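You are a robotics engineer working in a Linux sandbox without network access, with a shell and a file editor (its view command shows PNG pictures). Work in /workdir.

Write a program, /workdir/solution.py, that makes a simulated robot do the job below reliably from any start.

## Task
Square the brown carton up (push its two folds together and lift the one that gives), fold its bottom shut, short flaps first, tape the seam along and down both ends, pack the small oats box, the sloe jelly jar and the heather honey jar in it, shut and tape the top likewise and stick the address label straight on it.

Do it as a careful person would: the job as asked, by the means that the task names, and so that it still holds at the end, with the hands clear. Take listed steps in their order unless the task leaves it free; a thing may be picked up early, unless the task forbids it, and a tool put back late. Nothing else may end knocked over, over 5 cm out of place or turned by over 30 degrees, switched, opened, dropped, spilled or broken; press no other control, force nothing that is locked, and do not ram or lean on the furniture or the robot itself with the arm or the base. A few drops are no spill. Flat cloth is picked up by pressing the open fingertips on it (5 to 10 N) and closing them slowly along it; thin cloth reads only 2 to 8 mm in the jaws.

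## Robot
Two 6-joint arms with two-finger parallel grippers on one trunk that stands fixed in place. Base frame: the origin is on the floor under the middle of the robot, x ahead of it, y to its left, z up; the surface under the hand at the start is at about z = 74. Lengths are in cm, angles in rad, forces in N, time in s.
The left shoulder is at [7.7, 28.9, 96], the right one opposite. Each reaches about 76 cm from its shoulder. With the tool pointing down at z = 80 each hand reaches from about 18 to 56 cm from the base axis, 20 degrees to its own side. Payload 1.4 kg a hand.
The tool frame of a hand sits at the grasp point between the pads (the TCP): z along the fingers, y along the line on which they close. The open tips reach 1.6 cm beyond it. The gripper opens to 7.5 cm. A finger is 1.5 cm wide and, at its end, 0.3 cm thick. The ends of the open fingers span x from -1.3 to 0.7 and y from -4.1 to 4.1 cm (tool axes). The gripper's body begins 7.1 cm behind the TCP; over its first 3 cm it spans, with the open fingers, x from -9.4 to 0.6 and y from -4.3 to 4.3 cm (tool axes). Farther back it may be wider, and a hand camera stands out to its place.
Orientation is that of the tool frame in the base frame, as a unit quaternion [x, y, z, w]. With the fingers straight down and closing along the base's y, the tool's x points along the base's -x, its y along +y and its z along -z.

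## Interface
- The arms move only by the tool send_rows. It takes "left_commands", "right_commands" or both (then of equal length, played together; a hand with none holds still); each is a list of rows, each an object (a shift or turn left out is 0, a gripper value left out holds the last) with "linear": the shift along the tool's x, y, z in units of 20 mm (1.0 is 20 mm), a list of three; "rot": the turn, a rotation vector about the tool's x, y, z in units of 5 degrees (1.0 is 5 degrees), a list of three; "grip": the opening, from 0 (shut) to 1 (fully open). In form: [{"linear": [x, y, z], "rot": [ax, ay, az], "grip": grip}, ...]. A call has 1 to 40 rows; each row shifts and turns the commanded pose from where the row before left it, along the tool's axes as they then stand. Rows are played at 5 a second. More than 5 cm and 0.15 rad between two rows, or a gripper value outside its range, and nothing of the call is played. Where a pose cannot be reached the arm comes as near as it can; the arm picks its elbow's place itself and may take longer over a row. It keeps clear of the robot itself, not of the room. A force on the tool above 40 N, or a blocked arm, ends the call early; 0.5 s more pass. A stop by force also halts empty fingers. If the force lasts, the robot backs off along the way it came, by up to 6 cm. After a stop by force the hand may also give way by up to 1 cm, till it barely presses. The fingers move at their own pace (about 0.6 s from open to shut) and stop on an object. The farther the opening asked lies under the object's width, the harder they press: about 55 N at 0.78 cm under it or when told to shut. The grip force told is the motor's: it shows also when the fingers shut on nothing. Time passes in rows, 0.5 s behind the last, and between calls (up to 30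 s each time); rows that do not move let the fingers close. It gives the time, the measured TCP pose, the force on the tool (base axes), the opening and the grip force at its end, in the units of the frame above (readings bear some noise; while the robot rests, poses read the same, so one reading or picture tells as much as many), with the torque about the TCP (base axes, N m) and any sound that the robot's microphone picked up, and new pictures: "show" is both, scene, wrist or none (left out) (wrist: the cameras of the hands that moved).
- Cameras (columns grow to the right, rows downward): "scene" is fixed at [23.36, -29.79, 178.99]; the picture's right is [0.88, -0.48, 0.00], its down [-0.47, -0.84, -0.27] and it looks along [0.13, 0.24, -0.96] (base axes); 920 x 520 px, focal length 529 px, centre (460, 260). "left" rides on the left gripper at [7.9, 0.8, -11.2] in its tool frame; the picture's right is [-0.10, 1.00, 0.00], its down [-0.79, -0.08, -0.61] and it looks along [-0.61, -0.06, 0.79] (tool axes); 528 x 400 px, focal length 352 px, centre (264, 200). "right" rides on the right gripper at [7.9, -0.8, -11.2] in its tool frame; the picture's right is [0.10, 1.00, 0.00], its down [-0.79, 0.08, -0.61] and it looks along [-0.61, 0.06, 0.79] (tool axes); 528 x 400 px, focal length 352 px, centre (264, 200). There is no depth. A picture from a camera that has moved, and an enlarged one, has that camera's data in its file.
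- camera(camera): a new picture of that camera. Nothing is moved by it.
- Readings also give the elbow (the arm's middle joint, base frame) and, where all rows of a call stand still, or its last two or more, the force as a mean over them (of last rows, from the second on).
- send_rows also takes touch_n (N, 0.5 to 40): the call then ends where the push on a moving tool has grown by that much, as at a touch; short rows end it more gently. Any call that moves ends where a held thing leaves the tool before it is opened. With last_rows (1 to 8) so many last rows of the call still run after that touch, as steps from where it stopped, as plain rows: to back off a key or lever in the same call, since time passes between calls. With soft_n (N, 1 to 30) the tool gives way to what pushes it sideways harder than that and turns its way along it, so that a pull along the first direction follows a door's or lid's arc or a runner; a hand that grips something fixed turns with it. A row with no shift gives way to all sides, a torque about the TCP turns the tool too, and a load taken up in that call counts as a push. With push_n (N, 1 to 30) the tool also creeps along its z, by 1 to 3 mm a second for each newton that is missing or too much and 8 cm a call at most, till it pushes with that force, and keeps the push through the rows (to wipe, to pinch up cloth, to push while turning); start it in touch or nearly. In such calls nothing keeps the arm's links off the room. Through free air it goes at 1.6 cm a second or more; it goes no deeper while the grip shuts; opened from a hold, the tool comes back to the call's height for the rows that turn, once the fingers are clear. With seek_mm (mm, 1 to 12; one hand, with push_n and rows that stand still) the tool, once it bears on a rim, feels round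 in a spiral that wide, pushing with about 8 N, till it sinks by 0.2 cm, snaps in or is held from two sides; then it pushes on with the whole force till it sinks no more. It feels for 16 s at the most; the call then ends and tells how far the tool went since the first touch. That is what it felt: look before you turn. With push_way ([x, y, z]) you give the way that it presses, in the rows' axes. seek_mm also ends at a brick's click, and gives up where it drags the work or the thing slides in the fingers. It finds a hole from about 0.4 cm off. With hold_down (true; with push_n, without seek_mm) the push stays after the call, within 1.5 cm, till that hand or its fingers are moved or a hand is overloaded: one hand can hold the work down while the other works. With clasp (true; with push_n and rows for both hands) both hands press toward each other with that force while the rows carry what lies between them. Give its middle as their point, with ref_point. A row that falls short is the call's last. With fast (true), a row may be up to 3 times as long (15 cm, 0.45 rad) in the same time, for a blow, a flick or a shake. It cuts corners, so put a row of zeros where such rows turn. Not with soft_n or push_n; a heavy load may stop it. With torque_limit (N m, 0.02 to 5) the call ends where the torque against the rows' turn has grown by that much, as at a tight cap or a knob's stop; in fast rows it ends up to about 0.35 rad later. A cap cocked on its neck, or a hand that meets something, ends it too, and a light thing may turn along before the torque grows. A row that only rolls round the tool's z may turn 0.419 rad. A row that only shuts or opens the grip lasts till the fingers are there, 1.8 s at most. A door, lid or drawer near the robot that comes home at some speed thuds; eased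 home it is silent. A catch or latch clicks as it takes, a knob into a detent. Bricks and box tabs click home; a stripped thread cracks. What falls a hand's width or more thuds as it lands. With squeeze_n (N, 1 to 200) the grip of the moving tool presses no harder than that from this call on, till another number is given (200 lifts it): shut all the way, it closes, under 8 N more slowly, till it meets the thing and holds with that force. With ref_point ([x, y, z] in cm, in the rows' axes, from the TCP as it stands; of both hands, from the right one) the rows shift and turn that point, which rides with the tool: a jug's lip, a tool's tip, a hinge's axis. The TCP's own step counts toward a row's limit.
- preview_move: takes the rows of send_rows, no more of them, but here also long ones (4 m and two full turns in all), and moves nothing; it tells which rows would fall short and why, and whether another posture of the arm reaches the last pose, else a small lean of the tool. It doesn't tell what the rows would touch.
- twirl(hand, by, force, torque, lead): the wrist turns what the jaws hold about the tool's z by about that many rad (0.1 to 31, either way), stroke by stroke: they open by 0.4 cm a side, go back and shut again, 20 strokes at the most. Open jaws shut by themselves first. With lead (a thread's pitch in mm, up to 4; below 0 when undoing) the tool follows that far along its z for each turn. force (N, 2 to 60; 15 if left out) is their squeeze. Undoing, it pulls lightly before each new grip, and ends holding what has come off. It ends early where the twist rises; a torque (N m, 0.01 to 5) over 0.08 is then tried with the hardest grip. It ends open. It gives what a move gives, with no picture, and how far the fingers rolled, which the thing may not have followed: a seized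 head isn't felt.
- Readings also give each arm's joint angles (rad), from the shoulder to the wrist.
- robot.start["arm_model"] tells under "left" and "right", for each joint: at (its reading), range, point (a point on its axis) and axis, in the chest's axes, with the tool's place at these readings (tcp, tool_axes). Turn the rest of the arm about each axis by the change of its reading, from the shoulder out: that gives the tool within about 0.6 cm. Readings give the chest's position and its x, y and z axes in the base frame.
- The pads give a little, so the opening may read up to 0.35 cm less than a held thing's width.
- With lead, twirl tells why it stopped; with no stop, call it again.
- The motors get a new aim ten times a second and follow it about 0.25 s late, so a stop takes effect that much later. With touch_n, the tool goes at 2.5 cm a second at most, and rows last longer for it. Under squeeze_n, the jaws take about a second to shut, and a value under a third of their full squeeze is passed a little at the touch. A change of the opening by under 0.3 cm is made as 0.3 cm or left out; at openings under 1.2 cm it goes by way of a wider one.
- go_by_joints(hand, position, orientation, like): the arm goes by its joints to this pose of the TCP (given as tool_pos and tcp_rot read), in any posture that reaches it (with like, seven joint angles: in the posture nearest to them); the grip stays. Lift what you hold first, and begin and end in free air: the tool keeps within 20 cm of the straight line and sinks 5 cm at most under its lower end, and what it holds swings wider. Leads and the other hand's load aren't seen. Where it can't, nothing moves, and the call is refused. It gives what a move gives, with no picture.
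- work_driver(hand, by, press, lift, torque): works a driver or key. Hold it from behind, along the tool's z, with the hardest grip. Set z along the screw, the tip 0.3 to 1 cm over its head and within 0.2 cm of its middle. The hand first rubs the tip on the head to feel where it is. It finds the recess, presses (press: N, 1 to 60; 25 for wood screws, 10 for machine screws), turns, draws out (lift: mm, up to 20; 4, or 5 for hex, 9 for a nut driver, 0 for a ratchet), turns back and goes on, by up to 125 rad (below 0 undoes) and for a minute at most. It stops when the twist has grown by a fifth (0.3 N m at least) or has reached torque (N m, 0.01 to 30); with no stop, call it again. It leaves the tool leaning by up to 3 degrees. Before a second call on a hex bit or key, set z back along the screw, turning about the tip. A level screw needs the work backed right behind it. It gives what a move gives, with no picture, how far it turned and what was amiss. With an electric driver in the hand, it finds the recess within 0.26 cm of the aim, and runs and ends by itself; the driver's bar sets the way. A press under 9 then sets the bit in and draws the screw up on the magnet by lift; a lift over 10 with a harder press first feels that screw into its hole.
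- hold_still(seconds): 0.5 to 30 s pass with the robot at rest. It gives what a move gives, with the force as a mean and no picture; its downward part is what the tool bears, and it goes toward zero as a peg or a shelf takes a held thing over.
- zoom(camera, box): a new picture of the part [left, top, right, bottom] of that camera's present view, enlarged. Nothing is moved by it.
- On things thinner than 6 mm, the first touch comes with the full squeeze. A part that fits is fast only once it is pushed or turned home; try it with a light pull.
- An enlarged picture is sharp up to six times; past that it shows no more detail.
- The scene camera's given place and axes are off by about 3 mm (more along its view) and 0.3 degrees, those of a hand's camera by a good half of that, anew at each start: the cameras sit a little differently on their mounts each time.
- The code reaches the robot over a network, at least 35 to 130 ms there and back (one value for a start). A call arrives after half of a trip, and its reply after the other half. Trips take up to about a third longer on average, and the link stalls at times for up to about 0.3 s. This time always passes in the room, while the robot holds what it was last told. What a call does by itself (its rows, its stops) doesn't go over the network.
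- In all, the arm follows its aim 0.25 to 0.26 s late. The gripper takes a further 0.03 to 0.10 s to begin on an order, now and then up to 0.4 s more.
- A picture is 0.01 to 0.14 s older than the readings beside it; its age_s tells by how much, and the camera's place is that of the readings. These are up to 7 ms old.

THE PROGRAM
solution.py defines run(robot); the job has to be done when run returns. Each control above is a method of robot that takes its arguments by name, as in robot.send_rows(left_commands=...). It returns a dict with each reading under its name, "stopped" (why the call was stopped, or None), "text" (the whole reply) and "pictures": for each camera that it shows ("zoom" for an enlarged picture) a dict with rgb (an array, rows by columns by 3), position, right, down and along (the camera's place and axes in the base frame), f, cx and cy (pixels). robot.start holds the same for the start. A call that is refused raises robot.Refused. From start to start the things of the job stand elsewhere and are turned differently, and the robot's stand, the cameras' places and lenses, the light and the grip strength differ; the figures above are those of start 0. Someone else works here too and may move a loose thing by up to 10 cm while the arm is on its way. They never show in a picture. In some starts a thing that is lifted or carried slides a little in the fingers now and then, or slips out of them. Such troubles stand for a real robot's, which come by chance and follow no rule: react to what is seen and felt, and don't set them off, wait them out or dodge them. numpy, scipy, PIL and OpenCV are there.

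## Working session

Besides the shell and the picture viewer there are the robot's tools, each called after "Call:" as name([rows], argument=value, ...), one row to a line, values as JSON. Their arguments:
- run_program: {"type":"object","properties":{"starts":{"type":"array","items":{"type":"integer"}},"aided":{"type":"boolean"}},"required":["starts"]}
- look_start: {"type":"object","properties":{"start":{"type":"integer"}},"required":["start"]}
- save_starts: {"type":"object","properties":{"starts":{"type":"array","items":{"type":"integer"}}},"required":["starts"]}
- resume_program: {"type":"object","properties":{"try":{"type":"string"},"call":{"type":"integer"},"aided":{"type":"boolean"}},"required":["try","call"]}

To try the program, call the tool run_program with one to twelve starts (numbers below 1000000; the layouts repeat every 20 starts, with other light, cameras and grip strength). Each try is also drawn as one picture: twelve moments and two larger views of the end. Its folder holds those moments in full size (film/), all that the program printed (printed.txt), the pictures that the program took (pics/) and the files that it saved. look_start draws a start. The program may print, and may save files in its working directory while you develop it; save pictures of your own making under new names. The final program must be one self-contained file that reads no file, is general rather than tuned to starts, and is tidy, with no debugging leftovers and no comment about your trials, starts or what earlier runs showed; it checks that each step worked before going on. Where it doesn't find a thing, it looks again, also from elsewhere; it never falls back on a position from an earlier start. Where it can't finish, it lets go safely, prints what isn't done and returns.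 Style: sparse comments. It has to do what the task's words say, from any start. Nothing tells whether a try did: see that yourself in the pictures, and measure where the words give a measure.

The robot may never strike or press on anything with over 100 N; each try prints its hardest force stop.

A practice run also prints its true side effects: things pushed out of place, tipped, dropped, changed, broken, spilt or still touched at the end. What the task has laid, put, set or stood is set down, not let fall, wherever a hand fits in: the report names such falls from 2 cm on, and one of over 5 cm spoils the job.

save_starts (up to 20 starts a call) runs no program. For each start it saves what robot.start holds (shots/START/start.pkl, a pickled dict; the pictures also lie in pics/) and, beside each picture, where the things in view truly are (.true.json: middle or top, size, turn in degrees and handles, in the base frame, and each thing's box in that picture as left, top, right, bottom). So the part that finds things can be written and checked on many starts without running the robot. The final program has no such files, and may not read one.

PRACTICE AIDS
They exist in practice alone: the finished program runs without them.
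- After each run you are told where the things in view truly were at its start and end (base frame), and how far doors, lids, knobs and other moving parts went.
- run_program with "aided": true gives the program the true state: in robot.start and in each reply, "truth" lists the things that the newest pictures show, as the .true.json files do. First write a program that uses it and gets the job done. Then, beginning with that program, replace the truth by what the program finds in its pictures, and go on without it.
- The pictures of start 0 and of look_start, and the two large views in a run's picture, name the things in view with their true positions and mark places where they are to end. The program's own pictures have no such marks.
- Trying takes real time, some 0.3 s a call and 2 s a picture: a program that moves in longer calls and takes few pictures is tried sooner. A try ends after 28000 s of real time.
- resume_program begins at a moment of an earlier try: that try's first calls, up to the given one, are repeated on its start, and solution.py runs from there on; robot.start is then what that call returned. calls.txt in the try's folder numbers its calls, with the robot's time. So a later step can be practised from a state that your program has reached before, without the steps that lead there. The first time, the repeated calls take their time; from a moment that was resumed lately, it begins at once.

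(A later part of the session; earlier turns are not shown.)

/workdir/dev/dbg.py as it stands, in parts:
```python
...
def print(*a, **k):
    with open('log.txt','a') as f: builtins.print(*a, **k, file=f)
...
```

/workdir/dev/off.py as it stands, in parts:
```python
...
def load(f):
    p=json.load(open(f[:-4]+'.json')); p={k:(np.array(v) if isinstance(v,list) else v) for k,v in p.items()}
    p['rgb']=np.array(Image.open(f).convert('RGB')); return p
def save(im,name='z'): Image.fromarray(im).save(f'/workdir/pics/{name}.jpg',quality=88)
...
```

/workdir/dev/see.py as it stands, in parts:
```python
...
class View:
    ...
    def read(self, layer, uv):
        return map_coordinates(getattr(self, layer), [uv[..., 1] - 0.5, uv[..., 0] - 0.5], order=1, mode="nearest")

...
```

```bash
cd /workdir/dev; cat s_carry.py; cat s_job.py
```

```text
# ---------------------------------------------------------------- carrying things

GOODS = {"oats": vec(9, 5, 3.6), "sloe": vec(5.2, 5.2, 6.2), "honey": vec(5.2, 5.2, 6.2)}
JARS = "sloe", "honey"
ROLLER, WHEEL, WEIGHT = vec(22.9, -3.35, 2.9), 1.25, vec(11, 1, 2.9)
ROLL = disc((12.8, 2.6, 2.9), 10.7, 4.8)
GRIP = pose((4.5, 0, 2.0), axes(vec(math.sin(rad(18)), 0, -math.cos(rad(18))), x=X))
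# Where the wrist can't turn as far as the handle lies, the jaws turn the gun the rest of the way.
GUN_HOLDS = [(k / 12, pose(GRIP[:3, 3], turn(Z, rad(k)) @ GRIP[:3, :3])) for k in range(0, 29, 4)]
GUN = vec((-4.5, 0, 2.9, 1.7), (-1.5, 0, 2.9, 1.7), (12.8, 2.6, 2.9, 3.0),
          *[(12.8 + 3.3 * math.cos(a), 2.6 + 3.3 * math.sin(a), w, 2.1) for a in np.radians(np.arange(0, 360, 45)) for w in (1.7, 4.1)],
          *[(u, v, w, 1.3) for u, v in ((23.2, -3.35), (20.5, -1.5), (18, -2.5)) for w in (1.2, 4.6)])
OATS, POT = vec(*[(x, y, 1.8, 2.0) for x in (-2.9, 0, 2.9) for y in (-0.8, 0.8)]), vec((0, 0, 2.2, 2.7), (0, 0, 4.0, 2.7))
# The balls that a thing fills, its widths in the jaws, the squeeze, its weight and where that acts.
LOADS = {"oats": (OATS, GOODS["oats"], 15, 1.5, 1.8 * Z), "gun": (GUN, (12.4, 2.4, 3.6), 200, 5.0, WEIGHT),
         **dict.fromkeys(JARS, (POT, (4.9, 4.9, 6.2), 25, 1.5, 3 * Z))}


def holding(name, tilt, roll=0):
    """The tool's pose in the frame of one of the goods."""
    return tip((0, 0, GOODS[name][2] - 2.3), turn(X, rad(roll)) @ turn(Y, rad(tilt)) @ DOWN, vec(-0.5, 0, 1.4))


def width_in(name, hold):
    return LOADS[name][1][np.abs(hold[:3, 1]).argmax()]


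def turns_of(name):
    return [pose(R=turn(Z, rad(k))) for k in {"oats": (0, 180), "gun": (0,)}.get(name, range(0, 360, 15))]


class Carrier(Folder):
    def grasp(self, hand, name, x, holds, blocks):
        """Of (cost, hold) pairs, the best for the thing at x: its room, its turn about the thing and the hold."""
        variants = []
        for (cost, hold), spin in itertools.product(holds, turns_of(name)):
            T = on_table(x) @ spin @ hold
            tried = sum(gap(T, F)[0] < 2.5 and gap(T, F)[1] < 0.2 for F in self.missed)
            variants.append((cost + abs(solve(hand, T)[0][5]) / 4 + tried, [T, backed(T, 3.5, 1.5)], spin, hold))
        room, (_, _, spin, hold) = pick(hand, variants, blocks, opening=OPENING if name in GOODS else 6.0)
        return room, spin, hold

    def bear(self, hand, name, hold):
        cloud, _, _, weight, centre = LOADS[name]
        self.held[hand] = name, hold
        self.load[hand], self.weight[hand] = np.column_stack([apply(inv(hold), cloud[:, :3]), cloud[:, 3]]), [(weight * Z, apply(inv(hold), centre))]

    def unload(self, hand):
        self.held[hand], self.load[hand], self.weight[hand] = None, (), ()

    def take(self, hand, name, holds, true_hold=None):
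        """Picks a thing up. A `true_hold` is what the shutting jaws turn it to."""
        for _ in range(4):
            before = self.places[name]
            room, spin, hold = self.grasp(hand, name, before, holds, self.around(name) + self.carton.blocks())
            print('   take', name, round(room, 1))  #D
            self.travel(**{hand: ease(hand, backed(on_table(before) @ spin @ hold, 4, 3))}, grips={hand: OPENING})
            self.find(name, hand)
            x = self.places[name]
            x[2] = before[2] + (wrap(x[2] - before[2], math.pi if name == "oats" else 2 * math.pi) if len(turns_of(name)) < 3 else 0)
            if math.dist(x[:2], before[:2]) < 2 and abs(x[2] - before[2]) < 0.2:
                break
        else:
            raise Amiss(f"the {name} does not lie still")
        if name not in self.lost:
            self.homes[name] = x
        self.grip(hand, name, on_table(x) @ spin @ hold, hold if true_hold is None else true_hold)

    def grip(self, hand, name, T, hold):
        self.go(hand, ease(hand, backed(T, 3.5, 1.5)), speed=10)
        self.settle(hand, ease(hand, backed(T, 3.5, 1.5)), tries=1)
        self.go(hand, pose(T[:3, 3] - backed(T, 3.2, 1.3)[:3, 3]) @ self.aim[hand], speed=8)
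        self.missed.append(T)
        if self.miss(hand, T)[2] < -2:
            raise Amiss(f"the hand does not get down to the {name}")
        self.settle(hand, T)
        self.jaws(hand, 0, squeeze_n=LOADS[name][2])
        show(self, 'gripped', (hand,))  #D
        if abs(self.width(hand) - width_in(name, hold)) > 0.8:
            raise Amiss(f"the {name} is not in the jaws")
        self.taken, self.missed = self.at(hand), []
        self.bear(hand, name, hold)
        self.things.pop(name), self.places.pop(name, None)
        self.go(hand, [self.bearing(hand, T), self.bearing(hand, ease(hand, backed(T, 0, 5)))], speed=8)

    def check_hold(self, hand):
        """Sees how the thing sits in the jaws now. Tells how far it has slid, or None if that is unclear."""
        name, hold = self.held[hand]
        layer, parts = LOOKS[name][:2]
        views, tool = [self.view(hand)], self.at(hand)
        guesses = [(0, (1.3, 0.25, 0.8, 0.025, 0.08, 0.025))]
        if name == "gun":
            layer, parts = "brown", HANDLE + ROLL + slab(ROLLER, (2.4, 2.4, 4.8))
            views += self.views_of(apply(tool @ inv(hold), ROLLER), 36, [OTHER[hand]])
            guesses = [(0, (1.3, 0.25, 0.8, 0.025, 0.12, 0.025))] + [(far, (3, 1, 2, 0.2, 0.3, 0.2)) for far in (5, 9)]
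        slid = lambda x: pose(x[:3], Rotation.from_rotvec(x[3:]).as_matrix()) @ inv(hold)
        for far, spread in guesses:
            x, _, share = fit(views, lambda x: [(tool @ slid(x) @ frame, size) for frame, size in parts], np.r_[far * hold[0, :3], 0, 0, 0],
                              spread, layer, (4, 4, 3, 2, 1.2, 0.7, 0.4) if far else (2.5, 2, 1.2, 0.7, 0.4))
            print('   in hand', name, x[:3], np.degrees(x[3:]).round(1), round(share, 2))  #D
            if share > 0.25:
                self.bear(hand, name, inv(slid(x)))
                return np.linalg.norm(x[:3])
        return None

    def put(self, hand, x):
        """Sets what the hand holds down on the table."""
        name, hold = self.held[hand]
        self.travel(**{hand: ease(hand, backed(on_table(x) @ hold, 0, 7))})
        self.check_hold(hand)
        self.lower(hand, on_table(x))
        self.note(name, vec(*x))
        self.find(name, hand)

    def lower(self, hand, place):
        T = ease(hand, place @ self.held[hand][1])
        self.go(hand, self.bearing(hand, backed(T, 0, 1.5)), speed=7)
        self.settle(hand, backed(T, 0, 1.5), tries=1)
        self.shift(hand, -1.8 * Z, speed=4)
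        self.go(hand, backed(T, 0, -0.3), speed=4)
        self.jaws(hand, min(OPENING, self.width(hand) + 3))
        self.unload(hand)
        self.go(hand, [ease(hand, backed(T, 4, -3 * T[2, 2]))], speed=10)


# ---------------------------------------------------------------- the job

def half_turned(carton):
    across = lambda flaps: {name: flaps[ACROSS[name]] for name in HINGE}
    return Carton(carton.T @ pose(R=turn(Z, math.pi)), carton.angle, across(carton.flaps), across(carton.lower))


class Job(Labeller):
    def attempt(self, step, *given, tries=8):
        """Does a step till it tells that it has worked."""
        for self.round in range(tries):
            print(f'== {step.__name__} {given} t{self.last["time"]:.0f}')  #D
            try:
                for name in list(self.lost):
                    self.retrieve(name)
                if step(*given):
                    return
                reason = "it did not work"
            except Amiss as error:
                reason = str(error)
                print('   AMISS', reason[:100])  #D
                self.recover()
            print(f"Try {self.round + 1} failed: {reason}.")
        raise Failed(reason)

    def recover(self):
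        """Frees the hands and takes them back, to see how things stand."""
        for _ in range(3):
            try:
                for hand in SIDE:
                    if self.held[hand] and self.width(hand) < width_in(*self.held[hand]) - 1:
                        name, hold = self.held[hand]
                        self.lose(name, self.at(hand) @ inv(hold))
                        self.unload(hand)
                free = [h for h in SIDE if not self.held[h] and not (h == "left" and self.sticky)]
                if free:
                    self.play({h: [self.at(h)] * 2 for h in free}, {h: min(OPENING, self.width(h) + 1.5) for h in free})
                self.rise(8)
                for hand in SIDE:
                    if self.held[hand] and self.due is not None:
                        self.deposit(hand)
                    elif self.held[hand]:
                        self.put(hand, self.homes[self.held[hand][0]])
                return self.park("right") if self.sticky else self.park()
            except Amiss:
                continue

    def prepare(self):
        self.look(bend=0.01)
        for name in GOODS if self.round else ():
            self.find(name, "left")
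        x = max(35, self.edge + 8.5)
        self.bench, self.dock = self.site(38, -13), self.site(x, -9 + (x - 35))
        print('   sites', self.bench, self.dock, self.edge, self.end)  #D
        return self.make_room(self.flat_spot(self.fixed()))

    def open_up(self):
        self.look(shear=0.1, bend=0.02)
        for effort in (1.1, 1.6):
            place = self.carton.angle < 0.3 and self.flat_spot(self.around(), effort)
            if place and place is not self.carton:
                self.drag(place)
        if not self.raisable():
            self.push_open(NOTCHES[self.round % len(NOTCHES)])
        return self.raisable()

    def raisable(self):
        c = self.carton
        if c.angle < 0.35 or self.round > 4:
            return c.angle > 0.35
        return c.angle > 0.5 and raising_hand(c, standing(self.bench, FACING, STILTS, c.angle), self.around())[0] > -0.9

    def raise_tube(self):
        before = self.look(shear=0.15, bend=0.05)
        if before.u[2] < 0.9:
            self.stand_up(standing(self.bench, FACING, STILTS, before.angle))
            self.look(shear=0.15)
        return self.carton.u[2] > 0.9

    def square(self):
        self.look(shear=0.15)
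        self.slack = 0.15
        self.shear(standing(self.bench, FACING, STILTS))
        self.park()
        return abs(self.look(shear=0.15).angle - math.pi / 2) < 0.15

    def look_at_flaps(self, hands=SIDE, **choices):
        """Looks which of these angles the flaps are nearest to."""
        return self.look(*(self.carton.but(**dict(zip(choices, np.radians(angles)))) for angles in itertools.product(*choices.values())), hands=hands, bend=0.25)

    def align(self, astray):
        """Takes the carton back to the bench if it is astray or askew."""
        if self.round < 5 and (astray or abs(wrap(azimuth(self.carton.a) - FACING)) > SLIGHT):
            self.swing_to(FACING, self.bench)
            self.park()
            self.look()

    def shut_short(self):
        """On the bottom one hand holds the light carton while the other folds; the goods weigh it down for the top."""
        if self.round == 0:
            self.upright, self.caught = ["right", "left"], bool(self.packed)
        c = self.look_at_flaps(**{h: (deg(self.carton.flaps[h]), 30, 60) for h in self.upright if self.round})
        leans = [deg(c.flaps[name]) for name in LONG_FLAPS]
        if not self.packed:
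            self.align(math.dist(c.o[:2], self.bench) > 6)
        if self.caught or max(leans) > 10 or sum(leans) > 5:
            self.spread()
            self.caught = False
            self.look()
        if self.carton.angle < rad(83) and max(self.carton.flaps[h] for h in SIDE) < rad(25) and not self.packed:
            self.square()
        for hands in [["left", "right"]] if self.packed else [[h] for h in self.upright]:
            done = self.rake({h: 112 if self.packed and h == "right" else 165 for h in hands}, None if self.packed else OTHER[hands[0]])
            self.upright, self.caught = [h for h in self.upright if h not in done], done != hands
            self.park()
            if self.caught:
                return False
            self.look(bend=0.2)
        return True

    def shut_long(self):
        """Long flaps that have been down once spring up only half way, and need no more than pressing."""
        creased, self.creased = self.round > 0 and self.creased, False
        if self.round:
            c = self.look_at_flaps(**dict.fromkeys(LONG_FLAPS, (50, 90) if creased else (12, 50)))
            self.carton = c.but(**{name: min(c.flaps[name], SPRUNG) for name in LONG_FLAPS})
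        c = self.carton
        self.align(c.o[0] < 34.5 or math.dist(c.o[:2], self.bench) > 7.5 or self.round and azimuth(c.a) < FACING - 0.2)
        if min(self.carton.flaps[name] for name in LONG_FLAPS) < rad(43) and not creased:
            self.fold_long(deep=bool(self.packed) or self.carton.flaps["right"] < rad(84))
            self.lift_off("left")
            self.hold_shut()
            self.lift_off("right")
        else:
            self.hold_shut()
        self.park("right")
        self.look(hands=["right"], bend=0.02)
        if self.round < 2 and any(self.stands_up(name) for name in LONG_FLAPS):
            raise Amiss("a long flap is not down")
        self.slack, self.creased = 0.03, True
        return self.tape()

    def tape(self):
        self.take_gun()
        unrolled = self.stroke()
        self.put_gun()
        self.park("right", facing=self.carton.a)
        self.look(bend=0.05)
        return unrolled and self.taped()

    def swing_to(self, yaw, place):
        """Turns the carton on the table, stroke by stroke; where it has strayed, it is first shifted back."""
        left, astray = wrap(yaw - azimuth(self.carton.a) - 0.5) + 0.5, False
        for _ in range(10):
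            if abs(left) < 0.15 and math.dist(self.carton.o[:2], place) < 4:
                return
            before = azimuth(self.carton.a)
            astray = math.dist(self.carton.o[:2], place) > 3.5 and abs(left) > SLIGHT and not astray
            self.spin(place, 0 if astray else left / max(1, math.ceil(abs(left) / 1.15)))
            left -= wrap(azimuth(self.carton.a) - before)
        raise Amiss("the carton does not turn")

    def turn_round(self):
        self.look(bend=0.05)
        self.swing_to(FACING + math.pi, self.bench)
        self.carton = half_turned(self.carton)
        return True

    def tape_other_end(self):
        self.park()
        self.look(bend=0.05)
        self.hold_shut()
        return self.tape()

    def lay_over(self):
        if self.look(bend=0.02).u[2] > 0.5:
            self.tumble(self.bench)
            self.look(bend=0.02)
        c = self.carton
        if c.u[2] < 0.5:
            self.carton = Carton(lying(c.o, azimuth(c.a), math.pi / 2).T, lower=c.flaps)
        return c.u[2] < 0.5

    def set_upright(self):
        if self.look(bend=0.05).u[2] < 0.5:
            self.tumble(self.site(*self.dock, lambda spot: tipping_room(spot, self.fixed()) > 3))
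            self.look(bend=0.05)
        return self.carton.u[2] > 0.5

    def widen(self):
        self.look()
        self.flare()
        self.carton = self.carton.but(left=-0.45, right=-0.45)
        self.park()
        seen = self.look(bend=0.25)
        self.carton = seen.but(front=0, back=0, left=-0.45, right=-0.45)
        return max(seen.flaps[h] for h in SIDE) < -0.1

    def pack(self, name):
        if name not in self.packed:
            self.stow(name)
            self.packed.append(name)
        return True

    def label(self):
        if not (self.sticky or self.stuck):
            self.park()
            self.look(bend=0.01)
            self.take_label()
        if not self.stuck:
            self.lay_label()
        self.press_label()
        x = self.label_on_top()
        if x is None and self.round < 2:  # it may still cling to a finger
            self.jaws("left", 0, squeeze_n=5)
            self.sticky, self.stuck = True, False
            return False
        if x is None or abs(x[2]) > 0.2:
            raise Failed("it does not lie straight on the top")
        return True

    def look_round(self):
        self.survey()
        self.homes, self.packed = dict(self.places), []
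        return True

    def steps(self):
        end = lambda which: [(f"fold the {which}'s short flaps", self.shut_short), (f"fold and tape the {which}'s long flaps", self.shut_long),
                             ("turn the carton round", self.turn_round), (f"tape the {which} down its other end", self.tape_other_end)]
        return [("find the things", self.look_round), ("make room", self.prepare), ("open the carton", self.open_up), ("stand it up", self.raise_tube),
                ("square it", self.square), *end("bottom"), ("lay it on its side", self.lay_over), ("stand it on its bottom", self.set_upright),
                ("bend its flaps out", self.widen), *[(f"pack the {name}", self.pack, name) for name in GOODS], *end("top"), ("stick the label on", self.label)]
```

```bash
cd /workdir/runs/166_start312; python3 - <<'E'
from PIL import Image, ImageDraw
import glob,json,os
fs=sorted(glob.glob('pics/*.png'))
print(len(fs))
sel=[f for f in fs if 79<=int(os.path.basename(f)[:3])<=200 and 'right' not in f]
print(len(sel), [os.path.basename(f) for f in fs[-30:]])
print(open(fs[-1][:-3]+'json').read()[:600])
ims=[]
for f in sel[:40]:
    im=Image.open(f).convert('RGB'); im.thumbnail((250,190))
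    ImageDraw.Draw(im).text((4,4),os.path.basename(f),fill=(255,255,0)); ims.append(im)
G=Image.new('RGB',(250*8,190*5))
for i,im in enumerate(ims): G.paste(im,((i%8)*250,(i//8)*190))
G.save('/workdir/pics/a.jpg',quality=90)
E
```

```text
281
57 ['567_left.png', '568_right.png', '574_zoom.png', '575_left.png', '576_right.png', '577_zoom.png', '578_left.png', '579_right.png', '581_zoom.png', '582_left.png', '583_right.png', '587_zoom.png', '588_left.png', '589_right.png', '591_zoom.png', '592_left.png', '601_zoom.png', '602_left.png', '610_zoom.png', '611_left.png', '619_zoom.png', '620_left.png', '629_zoom.png', '630_left.png', '638_zoom.png', '639_left.png', '647_zoom.png', '648_left.png', '656_zoom.png', '657_left.png']
{"position": [46.06, 33.0, 95.0], "right": [0.5063, 0.8623, -0.0144], "down": [0.6332, -0.3602, 0.685], "along": [0.5855, -0.3559, -0.7283], "f": 351.8, "cx": 264.0, "cy": 200.0, "age_s": 0.105}
```

View /workdir/pics/a.jpg

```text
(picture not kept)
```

```bash
cd /workdir/dev; cat s_lost.py; cat t31.py; cat off.py; grep -n "def find" -A32 s_look.py
```

```text
# ---------------------------------------------------------------- things that have fallen

# A thing's solid parts, the layer that shows them, and those parts that bear its own colour.
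GLASS, LID, SHAFT = disc((0, 0, 2.7), 4.5, 4.6), disc((0, 0, 5.7), 4.6, 1.0), slab((0.6, 0.2, 2.9), (12.4, 2.4, 3.4))
PLATE = slab((9, 0.9, 0.1), (8.8, 5.8, 0.2)) + [(pose((18, -1.2, 0.1), turn(Z, -0.45)), vec(11, 2.6, 0.2))]
SOLIDS = {"gun": (SHAFT + ROLL + PLATE + slab(ROLLER, (2.4, 2.4, 4.8)), "rim", SHAFT + disc((12.8, 2.6, 2.9), 7.4, 4.85)),
          "oats": (LOOKS["oats"][1], "packet", []), **dict.fromkeys(JARS, (GLASS + LID, "filled", LID))}
# How it may lie: the roll and pitch, how many handlings that is from right, and how far off that roll it may be let go.
RESTS = {"gun": ((0, 0, 0, 36), (-90, -20, 1, 12), (-90, 48, 1, 0), (90, -7, 1, 12), (180, 0, 2, 0)), "oats": ((0, 0, 0, 24), (90, 0, 1, 0), (0, 90, 1, 0)),
         **dict.fromkeys(JARS, ((0, 0, 0, 0), (0, 90, 1, 0), (0, 180, 2, 0)))}


def rested(name, roll, pitch):
    """The thing turned so, with its lowest point at height zero."""
    R = turn(Y, rad(pitch)) @ turn(X, rad(roll))
    solid = disc((0, 0, 3.1), 5.1, 6.2) if name in JARS else SOLIDS[name][0]
    return pose(-min((corners(*part) @ R[2]).min() for part in solid) * Z, R)


def moved(T, parts):
    return [(T @ frame, size) for frame, size in parts]


def likeness(views, name, T):
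    """How much of what the views show there is what the thing would show in this pose."""
    parts, layer, marks = SOLIDS[name]
    middle, reach = apply(T, LOADS[name][4]), 22 if name == "gun" else 8
    frames, sizes = boxes(moved(T, [(frame, size + 0.05) for frame, size in marks] + parts))
    both, either = np.zeros((2, 2))
    for view in views:
        grid = vec(*itertools.product(np.linspace(-reach, reach, 60), repeat=2))
        uv = project(view.pic, middle + grid @ [view.pic["right"], view.pic["down"]])
        depth, box = view.cast(uv, frames, sizes)
        known = view.clear(uv, np.where(box < 0, (on_level(view.pic, uv, TABLE) - view.eye) @ view.pic["along"], depth))
        shown = vec(view.read(layer, uv), view.read(LOOKS[name][0], uv))
        wanted = vec(box >= 0, (box >= 0) & (box < (len(marks) or 99)))
        both, either = both + np.minimum(shown, wanted) @ known, either + np.maximum(shown, wanted) @ known
    return ((both + (0, 10)) / (either + 20)).mean()


def lie_of(views, name, area):
    """The likeness, the rest and the place on the table that suit the views best."""
    parts, layer, _ = SOLIDS[name]
    found = [(0, None, None)]
    for rest in RESTS[name]:
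        lain = moved(rested(name, *rest[:2]), parts)
        upright = name in JARS and rest[1] != 90
        for yaws in [[0]] if upright else np.arange(0, 360, 10).reshape(4 if name == "gun" else 9, -1):
            for score, x in search(views, layer, lain, area, yaws):
                if score > 0.2:
                    x = fit(views, lambda x: lay(x, lain), x, (3, 3, 1e-3 if upright else 0.3), layer, (3, 2, 1.2, 0.7))[0]
                    found.append((likeness(views, name, on_table(x) @ rested(name, *rest[:2])) - 0.015 * rest[2], rest, x))
    lie_of.all = sorted(found[1:], key=lambda f: -f[0])  #D
    return max(found, key=lambda f: f[0])


def all_holds(name):
    """The tool's poses all round the thing's handle or middle."""
    middles = [(u, 0.2, 2.9) for u in (3.2, 2.2)] if name == "gun" else [GOODS[name] / 2 * Z]
    for middle, closing, around, side in itertools.product(middles, (Y, Z) if name in ("gun", "oats") else (Y,), range(0, 360, 15), (1, -1)):
        way = turn(closing, rad(around)) @ X
        yield tip(middle, axes(way, x=side * np.cross(closing, way)), vec(-0.4, 0, 0.7))


class Retriever(Packer):
    due = None

    def locate(self, name, hand):
        """Looks from ever more sides for a fallen thing, near where it fell and then everywhere."""
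        target, views, eyes = self.lost[name], [], []
        known = [part for other, x in self.places.items() for part in lay(x, LOOKS[other][3])]
        known += [part for c in (self.carton, self.carton.but(front=0.7, back=0.7)) for part in c.panels().values()]
        for k in range(5):
            price = lambda T, q: (4 * hidden(self.scene["position"], target[None], balls(hand, T)) + 0.25 * np.linalg.norm(q - HOME)
                                  - min((math.dist(T[:3, 3], eye) for eye in eyes), default=0) / 15)
            self.travel(**{hand: self.vantage(hand, target, (45,) if name == "gun" or k > 1 else (32,), price, self.cloud(OTHER[hand]))}, grips={hand: OPENING})
            eyes.append(self.at(hand)[:3, 3])
            fresh = self.views_of(target, 55, [hand]) if k < 2 else [self.view(camera) for camera in ("scene", *SIDE)]
            for view in fresh:
                view.hide(known, 0.7)
            views += fresh
            like, rest, x = lie_of(views, name, [(c - 20, c + 20) for c in target[:2]] if k < 2 else AREAS["flat"])
            self.report_lie(name, k)  #D
            if like > 0.4:
                target = apply(on_table(x) @ rested(name, *rest[:2]), LOADS[name][4])
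            if k and like > max(0.45, 0.58 - 0.05 * k):
                self.lost[name] = target
                return rest, x
        raise Failed(f"the fallen {name} was not found")

    def set_downs(self, name, rest):
        """Poses near its home in which to let the thing go, with their costs: so that it lies better, or else handier."""
        cloud, _, _, _, centre = LOADS[name]
        home, blocks, found = self.homes[name], self.around(name) + self.carton.blocks(), []
        dips, places = ((0, 10, 20), [(0, 6), (0, -5, 5)]) if name == "gun" else ((0,), [(0, -6, 6, 12), (0, -6, 6)])
        for roll, pitch, rank, slack in RESTS[name]:
            same = (roll, pitch) == rest[:2] and rank > 0
            if rank != max(0, rest[2] - 1) and not (same and name != "gun"):
                continue
            for off, dip, yaw, *aside in itertools.product(range(-slack, slack + 1, 12), dips, np.radians(np.arange(0, 360, 15)), *places):
                T = pose(R=turn(Z, yaw)) @ rested(name, roll + off, pitch + dip)
                T = pose(apply(on_table(home), centre * (1, 1, 0)) + (*aside, 0) - apply(T, centre) * (1, 1, 0)) @ T
                points = np.column_stack([apply(T, cloud[:, :3]), cloud[:, 3]])
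                askew = abs(wrap(yaw - home[2])) / (8 if rest[2] else 1) if name == "gun" else same * (3 + abs(yaw - math.pi))
                if points[:, 0].min() > self.edge + 2 and points[:, 1].max() < self.end - 3 and clearance(points, blocks) > 1.5:
                    found.append((abs(off) / 40 + dip / 25 + np.abs(aside).sum() / 30 + askew, T))
        return found

    def remedy(self, name, hand, rest, x):
        """Its worth, the thing's pose over x, the hold, and where to let go. The jaws turn the thing a little where the wrist can't."""
        base, blocks = rested(name, *rest[:2]), self.around(name) + self.carton.blocks() + [block(pose((55, -20, TABLE - 1)), (90, 150, 2.2))]
        downs, plans = self.set_downs(name, rest), [(-99, None, None, None)]
        for hold, spin in itertools.product(all_holds(name), turns_of(name)[::2] if name in JARS and rest[1] != 90 else [np.eye(4)]):
            wanted, opening = on_table(x) @ spin @ base @ hold, min(OPENING, width_in(name, hold) + 3.6)
            if wanted[2, 2] > 0.05 or solve(hand, wanted)[1] < -0.5:
                continue
            T, bulk = ease(hand, wanted), [block(*part) for part in moved(wanted @ inv(hold), (ROLL + slab((9, 0.9, 0.7), (8.8, 5.8, 1.4))) * (name == "gun"))]
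            room = min(0.8, margin(hand, T, bulk, opening - 3.6), *(margin(hand, F, blocks + bulk, opening) for F in (T, ease(hand, backed(T, 3.5, 1.5)))))
            variants = [(cost, [down @ hold], down) for cost, down in downs if down[2, :3] @ hold[:3, 2] < 0.1]
            if room > 0 and variants and gap(T, wanted)[1] < 0.4:
                there, (cost, _, down) = pick(hand, variants, blocks, room, opening=opening)
                tried = sum(gap(T, F)[0] < 2.5 and gap(T, F)[1] < 0.2 for F in self.missed)
                if there > -0.3:
                    plans.append((2 * there - cost - tried - 4 * gap(T, wanted)[1] + (hold[0, 3] - abs(hold[0, 2])) / 2 * (name == "gun"), spin @ base, hold, down))
        return max(plans, key=lambda plan: plan[0])

    def set_right(self, name, hand, rest, x):
        """Takes the thing as it lies, and lets it go a step nearer to how it should."""
        parts, layer, _ = SOLIDS[name]
        worth, base, hold, self.due = self.remedy(name, hand, rest, x)
        if hold is None:
            return self.draw_in(name, hand, on_table(x) @ rested(name, *rest[:2]))
        down=self.due; print('   set right', name, rest, round(worth, 1), 'hold', hold[:3, 2].round(2), hold[:3, 0].round(1), 'down', down[:3, 3].round(1), down[2, :3].round(2), round(deg(azimuth(down[:3, 0]))), 'tool z', (down @ hold)[:3, 2].round(2))  #D
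        self.travel(**{hand: ease(hand, backed(on_table(x) @ base @ hold, 5, 3))}, grips={hand: width_in(name, hold) + 3.6})
        finer, _, share = fit([self.view(hand)], lambda x: lay(x, moved(base, parts)), x, (0.7, 0.7, 0.05), layer, (1.2, 0.7, 0.4))
        print('   finer', finer - x, round(share, 2))  #D
        self.grip(hand, name, ease(hand, on_table(finer if share > 0.4 else x) @ base @ hold), hold)
        self.deposit(hand)

    def draw_in(self, name, hand, T):
        """Draws a thing that can't be taken where it lies to where the hand has most room."""
        middle, behind = (apply(T, (3, 0.2, 2.9)), 2.8) if name == "gun" else (apply(T, GOODS[name] / 2 * Z), 3.6)
        way = unit((vec(34, 48 * SIDE[hand] if name == "gun" else 16, 0) - middle) * (1, 1, 0))
        self.draw(hand, [middle + 1.2 * Z + (d - behind) * way for d in (0, 5, 10, 15)], self.around(name) + self.carton.blocks(), 7 if name == "gun" else 3)
        self.lose(name, pose(8 * way) @ T)

    def deposit(self, hand):
        name, hold = self.held[hand]
        self.travel(**{hand: ease(hand, backed(self.due @ hold, 0, 6))})
        self.lower(hand, self.due)
        self.lose(name, self.due)

    def lose(self, name, T):
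        self.lost[name], self.due = vec(*apply(T, LOADS[name][4])[:2], TABLE + 3), None
        self.things[name] = [block(pose(self.lost[name], turn(Z, azimuth(T[:3, 0]))), (32, 20, 32) if name == "gun" else (10, 10, 8))]

    def fell_in(self, name):
        """Whether one of the goods, having slipped over the open carton, shows in it."""
        c = self.carton
        if c.o[2] > TABLE + 9 or c.u[2] < 0.5 or (np.abs(apply(inv(c.T), self.lost[name])[:2]) > (LONG + 5, SHORT + 5)).any():
            return False
        inside = apply(c.T, vec(*itertools.product(np.arange(-10, 10.1, 0.5), np.arange(-6.5, 6.6, 0.5), [FLOOR + 3])))
        price = lambda T, q: 4 * hidden(self.scene["position"], inside[::20], balls("left", T)) + 0.25 * np.linalg.norm(q - HOME)
        self.travel(left=self.vantage("left", c.o, (30, 36), price, self.cloud("right"), (85, 70)))
        for view in self.views_of(c.o, 30, ["left"]):
            uv = project(view.pic, inside)
            if np.sum((view.read(LOOKS[name][0], uv) > 0.4) & view.clear(uv, (inside - view.eye) @ view.pic["along"])) > 8:
                return True
        return False

    def retrieve(self, name):
        """Brings a thing that has slipped from the jaws back to where it was taken."""
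        if name in GOODS and self.fell_in(name):
            print('   fell in', name)  #D
            self.packed.append(name)
            return self.lost.pop(name), self.things.pop(name)
        hand, holds = ("right", GUN_HOLDS) if name == "gun" else ("left", any_hold(name))
        for _ in range(8):
            rest, x = self.locate(name, hand)
            self.things[name], self.due = [block(*part) for part in lay(x, moved(rested(name, *rest[:2]), SOLIDS[name][0]))], None
            near = math.dist(x[:2], self.homes[name][:2]) < 3 and (name != "gun" or abs(wrap(x[2] - self.homes[name][2])) < 0.15)
            if not rest[2] and (near or self.grasp(hand, name, x, holds, self.around(name) + self.carton.blocks())[0] > 0):
                self.note(name, x)
                if not near:
                    self.take(hand, name, holds, GRIP if name == "gun" else None)
                    self.put(hand, self.homes[name])
                return self.lost.pop(name)
            self.set_right(name, hand, rest, x)
        raise Failed(f"the fallen {name} could not be set right")
exec(open('off.py').read())
class Dry(Job):
    def at(s,h): return s.P[h]
    def reading(s,h): return s.P[h]
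    def width(s,h): return 0.0
    def play(s,ways,grips=None,**k):
        for h,w in ways.items():
            if len(w): s.P[h]=s.aim[h]=w[-1]
        return True
    def settle(s,*a,**k): pass
    def jaws(s,*a,**k): pass
    def look(s,*a,**k): return s.carton
    def glance(s,*a,**k): s.views=[]; return s.carton
    def views_of(s,target,span,hands=SIDE):
        for h in hands:
            eye,camera=mount(h); v=camera.T@(apply(inv(s.at(h)),target)-eye); print('   cam',h,v.round(1),'eye',apply(s.at(h),eye).round(0), 'tip',apply(s.at(h),TIP).round(0))
        return []
    def on_feeder(s): return False
def dry(r,k):
    j=at_ck(r,k); j.__class__=Dry; j.P={h:j.aim[h].copy() for h in SIDE}; j.adrift=set(); j.round=0; return j
show=lambda *a,**k: None
for r in ('164_start203','164_start210','164_start216'):
    j=dry(r,19); t=time.time(); j.park(); j.lay_label(); j.press_label(); print(r, j.label_on_top(), round(time.time()-t,1))
for a in (2,10,23,50):
    j=dry('164_start204',3); c=j.carton; j.carton=lying(c.wall('front')[0],azimuth(c.a),rad(a)); print('angle',a,j.raisable()); j.push_open(0.74)
j=dry('164_start215',6); j.carton=j.carton.but(front=rad(53),back=rad(20)); j.fold_long(False)
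import glob,os,sys,pickle,time,json
SRC='kin rig body job see s_look s_open s_flaps s_carry s_tape s_pack s_lost s_label s_job dbg'.split()
exec(''.join(open(f'/workdir/dev/{f}.py').read() for f in SRC)); print=say
from PIL import Image
def load(f):
    p=json.load(open(f[:-4]+'.json')); p={k:(np.array(v) if isinstance(v,list) else v) for k,v in p.items()}
    p['rgb']=np.array(Image.open(f).convert('RGB')); return p
def save(im,name='z'): Image.fromarray(im).save(f'/workdir/pics/{name}.jpg',quality=88)
def rundir(r): return glob.glob('/workdir/runs/%s*'%(r if '_' in str(r) else '%03d_'%int(r)))[0]
def blank():
    j=Job.__new__(Job); j.things,j.places,j.held,j.missed={}, {}, dict.fromkeys(SIDE),[]; j.load,j.weight={h:() for h in SIDE},{h:() for h in SIDE}; return j
def layout(n):
    tr,edge,end=pickle.load(open('/workdir/dev/layouts.pkl','rb'))[n]
    j=blank(); j.edge,j.end=edge,end
    for k,x in tr.items():
        if k=='flat': j.carton=lying(x,x[2],rad(2))
        else: j.note(k,x)
    return j
def at_ck(r,k):
    R=pickle.load(open(rundir(r)+f'/ck_{k}.pkl','rb')); j=blank(); j.__dict__.update(thaw(R['mem'])); SKEW.update(R['skew']); return j
def logged(r):
    d=rundir(r); L=pickle.load(open(d+'/log.pkl','rb'))
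    fs=sorted(glob.glob(d+'/pics/*.png'),key=lambda f:int(os.path.basename(f).split('_')[0]))[-len(L):]
    return list(zip(fs,L))
def grid(ims,cols,w):
    h=int(w*ims[0].shape[0]/ims[0].shape[1]); ims=[cv2.resize(i,(w,h),interpolation=cv2.INTER_AREA) for i in ims]
    while len(ims)%cols: ims.append(0*ims[0])
    save(np.vstack([np.hstack(ims[i:i+cols]) for i in range(0,len(ims),cols)]))
def views_at(r, idx, j):
    LG=logged(r); out=[]
    for i in idx:
        f,l=LG[i-1]; SKEW.update(l['skew']); j.last=l['last']; out.append(j.view(l['cam'],pic=load(f)))
    return out
def overlay(view, parts, layer=None):
    im=view.pic['rgb'].copy() if layer is None else np.repeat((255*getattr(view,layer)).astype(np.uint8)[...,None],3,2)
    im=np.ascontiguousarray(im); _,_,uv,_,_=view.outline(*boxes(parts))
    for p in uv: cv2.circle(im,(int(p[0]),int(p[1])),2,(0,255,0),-1)
    return cv2.resize(im,(528,400)) if im.shape[1]==528 else cv2.resize(im[:,116:804],(528,400))
176:    def find(self, name, hand, near=None):
177-        """Looks for a thing where it was, and then everywhere. The hand's own camera has the last word."""
178-        layer, parts = LOOKS[name][:2]
179-        near = self.places[name] if near is None else near
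180-        target = vec(*near[:2], TABLE + 4)
181-        for k in range(4):
182-            if k:
183-                middle = target + 8 * heading(near[2]) * (name == "gun")
184-                self.watch({hand: middle}, (20 + 8 * k,), middle[None], [hand])
185-            views = self.views_of(target, 40, [hand]) if k < 2 else [self.view(camera) for camera in ("scene", *SIDE)]
186-            for view in views:
187-                view.hide([part for other, x in self.places.items() if other != name for part in lay(x, LOOKS[other][3])], 0)
188-                view.hide([part for part in self.carton.panels().values() if part[0][2, 3] > TABLE + 3], 0)
189-            x = spot(views, name, near if k < 2 else None) if views else None
190-            if x is not None:
191-                for own in [v for v in views if v.hand == hand and k == 0 and name != "label"]:
192-                    finer, doubt, share = fit([own], lambda x: lay(x, parts), x, (1, 1, 0.1), layer, (1.2, 0.7, 0.4))
193-                    x = finer if share > 0.4 else x
194-                self.report_thing(name, x, k)  #D
195-                return self.note(name, x)
196-        raise Failed(f"the {name} was not found again")
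197-
198-    def note(self, name, x):
199-        self.places[name] = x
200-        self.things[name] = [block(frame, size, 2.4 if LOOKS[name][3] is JAR else 0) for frame, size in lay(x, LOOKS[name][3])]
201-
202-    def calibrate(self, views, flat):
203-        """Looks at the flat carton from many postures, to learn how far the arms lie off their readings."""
204-        target, used = apply(on_table(flat), 7.5 * X), {h: [] for h in SIDE}
205-        for _ in range(5):
206-            at = {h: self.at(h) for h in SIDE}
207-            for h in SIDE:
208-                price = lambda T, q: 0.3 * np.linalg.norm(q - HOME) - min((np.linalg.norm((q - p) * (1.5, 1.5, 1.5, 1, 1, 0.6)) for p in used[h]), default=0)
```

```bash
cd /workdir/dev; sed -n 1,176p s_look.py; sed -n 208,270p s_look.py
```

```text
# ---------------------------------------------------------------- looking about

UNSEEN = [block(pose((55, -20, TABLE)), (80, 150, 20)), block(pose((75, -20, TABLE)), (50, 150, 56))]
HOME = vec(0.56, 0.3, 1.5, 1.31, 1.56, 0.56)
SKEW_SPREAD = np.r_[np.radians([0.7, 1, 1.3, 2, 1.2, 4]), 0.6, 0.6, 0.5]


def carried(pic, T):
    return {**pic, "position": apply(T, pic["position"]), **{key: T[:3, :3] @ pic[key] for key in ("right", "down", "along")}}


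def skewed(hand, p):
    """Joint offsets p[:6], with the foot moved so that the tool at home is off by p[6:]."""
    moved = chain(hand, HOME, np.r_[p[:6], 0, 0, 0])[0] - chain(hand, HOME, AS_READ)[0]
    return np.r_[p[:6], p[6:] - moved[:3, 3]]


def vantages(hand, target, distances, slopes):
    """Poses, with their joint readings, that have the target in the free part of the hand's picture."""
    eye, camera = mount(hand)
    for slope, around, roll in itertools.product(np.radians(slopes), *[np.radians(np.arange(0, 360, 20))] * 2):
        back = heading(around) * math.cos(slope) + Z * math.sin(slope)
        R = axes(-back, x=heading(roll)) @ turn(X, -0.27) @ camera.T
        for distance in distances:
            T = tip(target + distance * back, R, eye)
            q, room = solve(hand, T)
            if room > 0.12 and q[0] > -1.2:
                yield T, q


def hidden(eye, points, cloud):
    """The share of the points that the balls hide from this eye."""
    rays, centres = points - eye, cloud[:, :3] - eye
    along = rays @ centres.T / np.linalg.norm(rays, axis=1)[:, None]
    return ((centres ** 2).sum(1) - along ** 2 < (cloud[:, 3] + 1.5) ** 2).any(1).mean()


def varied(carton, x):
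    rise = SHORT * (math.sin(x[3]) - math.sin(carton.angle)) * carton.b[2]
    return Carton(pose(carton.o + vec(x[0], x[1], rise), turn(Z, x[2]) @ carton.T[:3, :3]), x[3], zip(HINGE, x[4:]), carton.lower)


def track(views, guess, loose=2.0, shear=0.03, bend=0.15):
    """The carton as the views show it, the share of its outline that was met and its doubt in cm."""
    start = vec(0, 0, 0, guess.angle, *guess.flaps.values())
    x, doubt, share = fit(views, lambda x: varied(guess, x).panels().values(), start, [loose, loose, loose / 15, shear] + [bend] * 4, "brown",
                          (1.5 * loose, loose, 1.2, 0.7, 0.4))
    return varied(guess, x), share, max(doubt[:4] * (1, 1, 11, 7))


def hunt(views, guess, count=4):
    """The places and turns on the table at which the most of this carton would be brown in the views."""
    points = np.unique((guess.cloud()[:, :3] - guess.o).round(), axis=0)[::2]
    places, found = guess.o + vec(*itertools.product(*[np.arange(-24, 25, 2)] * 2, [0])), []
    for k in np.radians(np.arange(-84, 91, 12)):
        p, score = places[:, None] + points @ turn(Z, k).T, 0
        for view in views:
            uv = np.nan_to_num(project(view.pic, p))
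            score += (view.clear(uv, (p - view.eye) @ view.pic["along"]) * (view.read("brown", uv) - 0.6)).mean(1)
        found.append((score.max(), guess.but(pose(places[score.argmax()], turn(Z, k) @ guess.T[:3, :3]))))
    return [carton for _, carton in sorted(found, key=lambda f: -f[0])[:count]]


class Seer(Mover):
    def __init__(self, robot):
        super().__init__(robot)
        self.grey, self.places, self.rim, self.maybe, self.missed, self.slack = {}, {}, [], [], [], 0.03
        self.scene, self.lost = robot.start["pictures"]["scene"], {}

    def view(self, camera, box=None, pic=None):
        pic = pic or self.picture(camera, box)
        if camera not in self.grey:
            self.grey[camera] = table_colour([pic, self.robot.start["pictures"][camera]])
        grown = lambda cloud, by: cloud + vec(0, 0, 0, by)
        hiding = np.vstack([grown(self.cloud(h)[:2 * len(FINGER)], 0.35) if h == camera else grown(self.cloud(h), 1.3) for h in SIDE])
        if camera in SIDE:
            pic = carried(pic, self.at(camera) @ inv(self.reading(camera)))
        view = View(pic, self.grey[camera], hiding)
        view.hide([BODY])
        view.hide(self.rim, 0, 99)
        view.hand = camera if camera in SIDE else None
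        if view.hand:
            view.tool, view.q = self.at(camera), solve(camera, self.at(camera))[0]
            view.cover[300:] = 0
        return view

    def views_of(self, target, span, hands=SIDE):
        """An enlarged scene picture round the target, and one of each hand that has it before its camera."""
        views, size = [], vec(*self.scene["rgb"].shape[1::-1])
        middle = project(self.scene, target)
        half = size / size[1] * min(size[1], self.scene["f"] * span / ((target - self.scene["position"]) @ self.scene["along"])) / 2
        if (np.abs(middle - size / 2) < size / 2 + 10).all():
            middle = np.clip(middle, half, size - half)
            views.append(self.view("scene", [*(middle - half), *(middle + half)]))
        for hand in hands:
            eye, camera = mount(hand)
            x, y, z = camera.T @ (apply(inv(self.at(hand)), target) - eye)
            if 8 < z < 60 and abs(x) < 0.75 * z + span / 8 and abs(y + 0.15 * z) < 0.42 * z + span / 8:
                views.append(self.view(hand))
        return views

    def vantage(self, hand, target, distances, price, other, slopes=(85, 70, 55, 42)):
        blocks = self.around() + (self.carton.blocks() if self.carton else [])
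        variants = [(price(T, q), T) for T, q in vantages(hand, target, distances, slopes)]
        for _, T in sorted(variants, key=lambda v: v[0]):
            if margin(hand, T, blocks, self.width(hand), self.load[hand], other=other + vec(0, 0, 0, 3)) > 3:
                return T
        return self.at(hand)

    def watch(self, targets, distances, shown, hands=SIDE):
        """Takes the hands to where each sees its target and hides little of the `shown` points from the scene camera."""
        at = {h: self.at(h) for h in SIDE}
        for h in hands:
            here = solve(h, at[h])[0]
            price = lambda T, q: 4 * hidden(self.scene["position"], shown, balls(h, T)) + 0.25 * np.linalg.norm(q - here) - SIDE[h] * (T[1, 3] - targets[h][1]) / 60
            at[h] = self.vantage(h, targets[h], distances, price, self.cloud(OTHER[h], at[OTHER[h]]))
        self.travel(**{h: at[h] for h in hands})

    def park(self, *hands, facing=None, clear=np.zeros((0, 4))):
        """Takes idle hands out of the way, to where they watch the carton, if need be from a given side."""
        carton, at = self.carton, {h: self.at(h) for h in SIDE}
        shown, work = carton.cloud()[::3, :3], np.array([[*carton.o[:2], TABLE + 20, 17]])
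        for h in hands or SIDE:
            here = solve(h, at[h])[0]
            price = lambda T, q: (5 * hidden(self.scene["position"], shown, balls(h, T)) + 0.2 * np.linalg.norm(q - here) + 0.4 * abs(q[4] - 1.57)
                                  + max(0, 26 - SIDE[h] * (T[1, 3] - carton.o[1])) / 8 + max(0, 6 - between(balls(h, T), work)) / 2
                                  + (0 if facing is None else 8 * max(0, 0.7 - unit(apply(T, mount(h)[0]) - carton.o) @ facing)))
            at[h] = self.vantage(h, carton.o, (36, 44, 52), price, np.vstack([self.cloud(OTHER[h], at[OTHER[h]]), clear]), (62, 48, 35, 24))
        self.travel(**{h: at[h] for h in hands or SIDE})

    def glance(self, *guesses, loose=2.0, **spreads):
        """The likeliest of these guesses at the carton, as seen from where the hands are; None if that is unclear."""
        guesses = guesses or [self.carton]
        self.views = self.views_of(guesses[0].o, 50)
        spreads = {"shear": self.slack, **spreads}
        found = [track(self.views, guess, loose, **spreads) for guess in guesses] if self.views else [(None, 0, 9)]
        carton, share, doubt = max(found, key=lambda f: f[1])
        self.report(carton, [f[1] for f in found], doubt)  #D
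        return carton if share > 0.4 and doubt < 0.3 else None

    def look(self, *guesses, hands=SIDE, **spreads):
        """Finds the carton again, if need be from elsewhere and far from where it should be."""
        guesses = guesses or self.maybe or [self.carton]
        if guesses is self.maybe:
            spreads["loose"] = 3.0
        found = self.glance(*guesses, **spreads)
        self.carton = found or guesses[0]
        if not found and hands:
            self.park(*hands)
            found = self.glance(*guesses, **spreads)
        if not found:
            views = [self.view(camera) for camera in ("scene", *SIDE)]
            starts = [start for guess in guesses for start in hunt(views, guess)]
            carton, share, doubt = max((track(views, start, **{**spreads, "loose": 3.0}) for start in starts), key=lambda f: f[1])
            print('   wide search', share, doubt)  #D
            found = self.glance(carton, **spreads) or (carton if share > 0.35 else None)
        if not found:
            raise Amiss("the carton is not where or as it should be")
        self.carton, self.maybe = found, []
        return found

    def approach(self, left=None, right=None, **how):
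        """Travels to the carton, and makes sure that it still lies as it did."""
        self.travel(left, right, **how)
        before = self.carton
        seen = self.glance(loose=1.0, bend=0.05)
        if not seen and self.views and track(self.views, before, 0.3)[1] < 0.2:
            raise Amiss("the carton has been moved")
        if seen:
            self.carton = before.but(seen.T, seen.angle)
            if np.abs(self.carton.cloud() - before.cloud()).max() > 2.2:
                raise Amiss("the carton has been moved")

    def find(self, name, hand, near=None):
                price = lambda T, q: 0.3 * np.linalg.norm(q - HOME) - min((np.linalg.norm((q - p) * (1.5, 1.5, 1.5, 1, 1, 0.6)) for p in used[h]), default=0)
                at[h] = self.vantage(h, target, (28, 36, 44), price, self.cloud(OTHER[h], at[OTHER[h]]))
                used[h].append(solve(h, at[h])[0])
            self.travel(**at)
            views += [self.view(h) for h in SIDE]
        self.watch({h: target for h in SIDE}, (40, 48), np.array([frame[:3, 3] for frame, _ in lying(flat, flat[2], 0).panels().values()]))
        views += self.views_of(target, 55)
        skew = lambda x, h: skewed(h, x[3:12] if h == "left" else x[12:])
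        warp = lambda x, v: v.tool @ inv(chain(v.hand, v.q, skew(x, v.hand))[0]) if v.hand else np.eye(4)
        x, doubt, share = fit(views, lambda x: lay(x, LOOKS["flat"][1]), np.r_[flat, np.zeros(18)], np.r_[1, 1, 0.1, SKEW_SPREAD, SKEW_SPREAD],
                              "brown", (6, 4, 3, 2, 1.2, 0.7, 0.4), warp=warp)
        print('   calibrated', share, np.degrees(x[3:9]).round(1), x[9:12], np.degrees(x[12:18]).round(1), x[18:])  #D
        for view in views:
            view.pic = carried(view.pic, inv(warp(x, view)))
            view.eye = view.pic["position"]
        aims = {h: as_read(h, self.aim[h]) for h in SIDE}
        SKEW.update({h: skew(x, h) for h in SIDE})
        self.aim = {h: as_true(h, aims[h]) for h in SIDE}
        return x[:3]

    def survey(self):
        self.things["unseen"] = UNSEEN
        table = vec(*itertools.product(range(25, 70, 8), range(-65, 30, 8), [TABLE]))
        rounds = [{"left": vec(x, left, TABLE), "right": vec(x, right, TABLE)} for x, left, right in ((42, 15, -60), (58, 5, -35), (30, 20, -55), (55, 25, -65))]
        views, flat = [], None
        for targets in rounds:
            self.watch(targets, (40, 48), table)
            views += [self.view(camera) for camera in ("scene", *SIDE)]
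            flat = spot([v for v in views if not v.hand], "flat")
            if flat is not None:
                break
        else:
            raise Failed("the flat carton was not found")
        flat = self.calibrate(views, flat)
        self.carton, fresh = lying(flat, flat[2], rad(2)), views
        for targets in rounds[1:] + [None]:
            for view in fresh:
                view.hide(lay(flat, LOOKS["flat"][1]) + [part for name, x in self.places.items() for part in lay(x, LOOKS[name][3])], 0.3)
            for name in ("leaflet", "label", "gun", *GOODS):
                x = None if name in self.places else spot(views, name, least=0.27 if targets and name in GOODS else 0.1)
                if x is not None:
                    self.note(name, x)
                    for view in views:
                        view.hide(lay(x, LOOKS[name][3]), 0.3)
            missing = [name for name in ("leaflet", "label", "gun", *GOODS) if name not in self.places]
            if not missing or not targets:
                break
            self.watch(targets, (32, 40), table)
            fresh = [self.view(camera) for camera in ("scene", *SIDE)]
            views = views + fresh
        if set(missing) - {"leaflet"}:
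            raise Failed("not found: " + ", ".join(missing))
        self.things["unseen"] = UNSEEN[1:] if missing else []
        near, left = table_edge(views, 0, np.arange(44, 11, -0.5)), table_edge(views, 1, np.arange(22, 60, 0.5))
        self.edge = near - 1.5 if near else 16.0
        self.rim = [(pose((self.edge + 0.7, y, TABLE - 2)), vec(3, 10, 4)) for y in range(-65, 40, 10)] if near else []
        self.end = left or max(self.places[name][1] for name in GOODS) + 3
```

```bash
cd /workdir/runs/166_start312; python3 - <<'E'
from PIL import Image, ImageDraw
import glob,json,os
fs=sorted(glob.glob('pics/*.png'))
sel=[f for f in fs if (171<=int(os.path.basename(f)[:3])<=200 or int(os.path.basename(f)[:3])>=591) and 'right' not in f]
ims=[]
for f in sel[:32]:
    im=Image.open(f).convert('RGB'); im.thumbnail((250,190))
    ImageDraw.Draw(im).text((4,4),os.path.basename(f),fill=(255,255,0)); ims.append(im)
    if 'left' in f: print(f, json.load(open(f[:-3]+'json'))['position'], json.load(open(f[:-3]+'json'))['along'])
G=Image.new('RGB',(250*8,190*4))
for i,im in enumerate(ims): G.paste(im,((i%8)*250,(i//8)*190))
G.save('/workdir/pics/a.jpg',quality=90)
E
```

```text
pics/172_left.png [42.91, 41.39, 96.82] [-0.3748, -0.5984, -0.7081]
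pics/176_left.png [60.01, 5.59, 98.09] [0.0504, 0.1491, -0.9875]
pics/184_left.png [49.03, 12.52, 112.88] [0.1223, -0.4054, -0.9059]
pics/187_left.png [49.03, 12.52, 112.87] [0.1222, -0.4054, -0.9059]
pics/193_left.png [42.82, 41.44, 96.8] [-0.3752, -0.5995, -0.707]
pics/196_left.png [57.21, 20.36, 89.28] [0.1713, -0.9129, -0.3705]
pics/200_left.png [44.76, 18.39, 96.43] [0.5215, -0.649, -0.554]
pics/592_left.png [45.85, 33.35, 95.02] [0.5592, -0.3859, -0.7337]
pics/602_left.png [46.13, 32.78, 95.08] [0.5864, -0.3482, -0.7313]
pics/611_left.png [46.04, 32.89, 95.08] [0.5839, -0.3516, -0.7317]
pics/620_left.png [46.17, 32.93, 95.11] [0.5902, -0.3485, -0.7282]
pics/630_left.png [46.08, 32.82, 95.12] [0.5883, -0.346, -0.7308]
pics/639_left.png [46.18, 32.88, 95.21] [0.5855, -0.3519, -0.7304]
pics/648_left.png [46.15, 32.92, 95.21] [0.5871, -0.3539, -0.7282]
pics/657_left.png [46.06, 33.0, 95.0] [0.5855, -0.3559, -0.7283]
```

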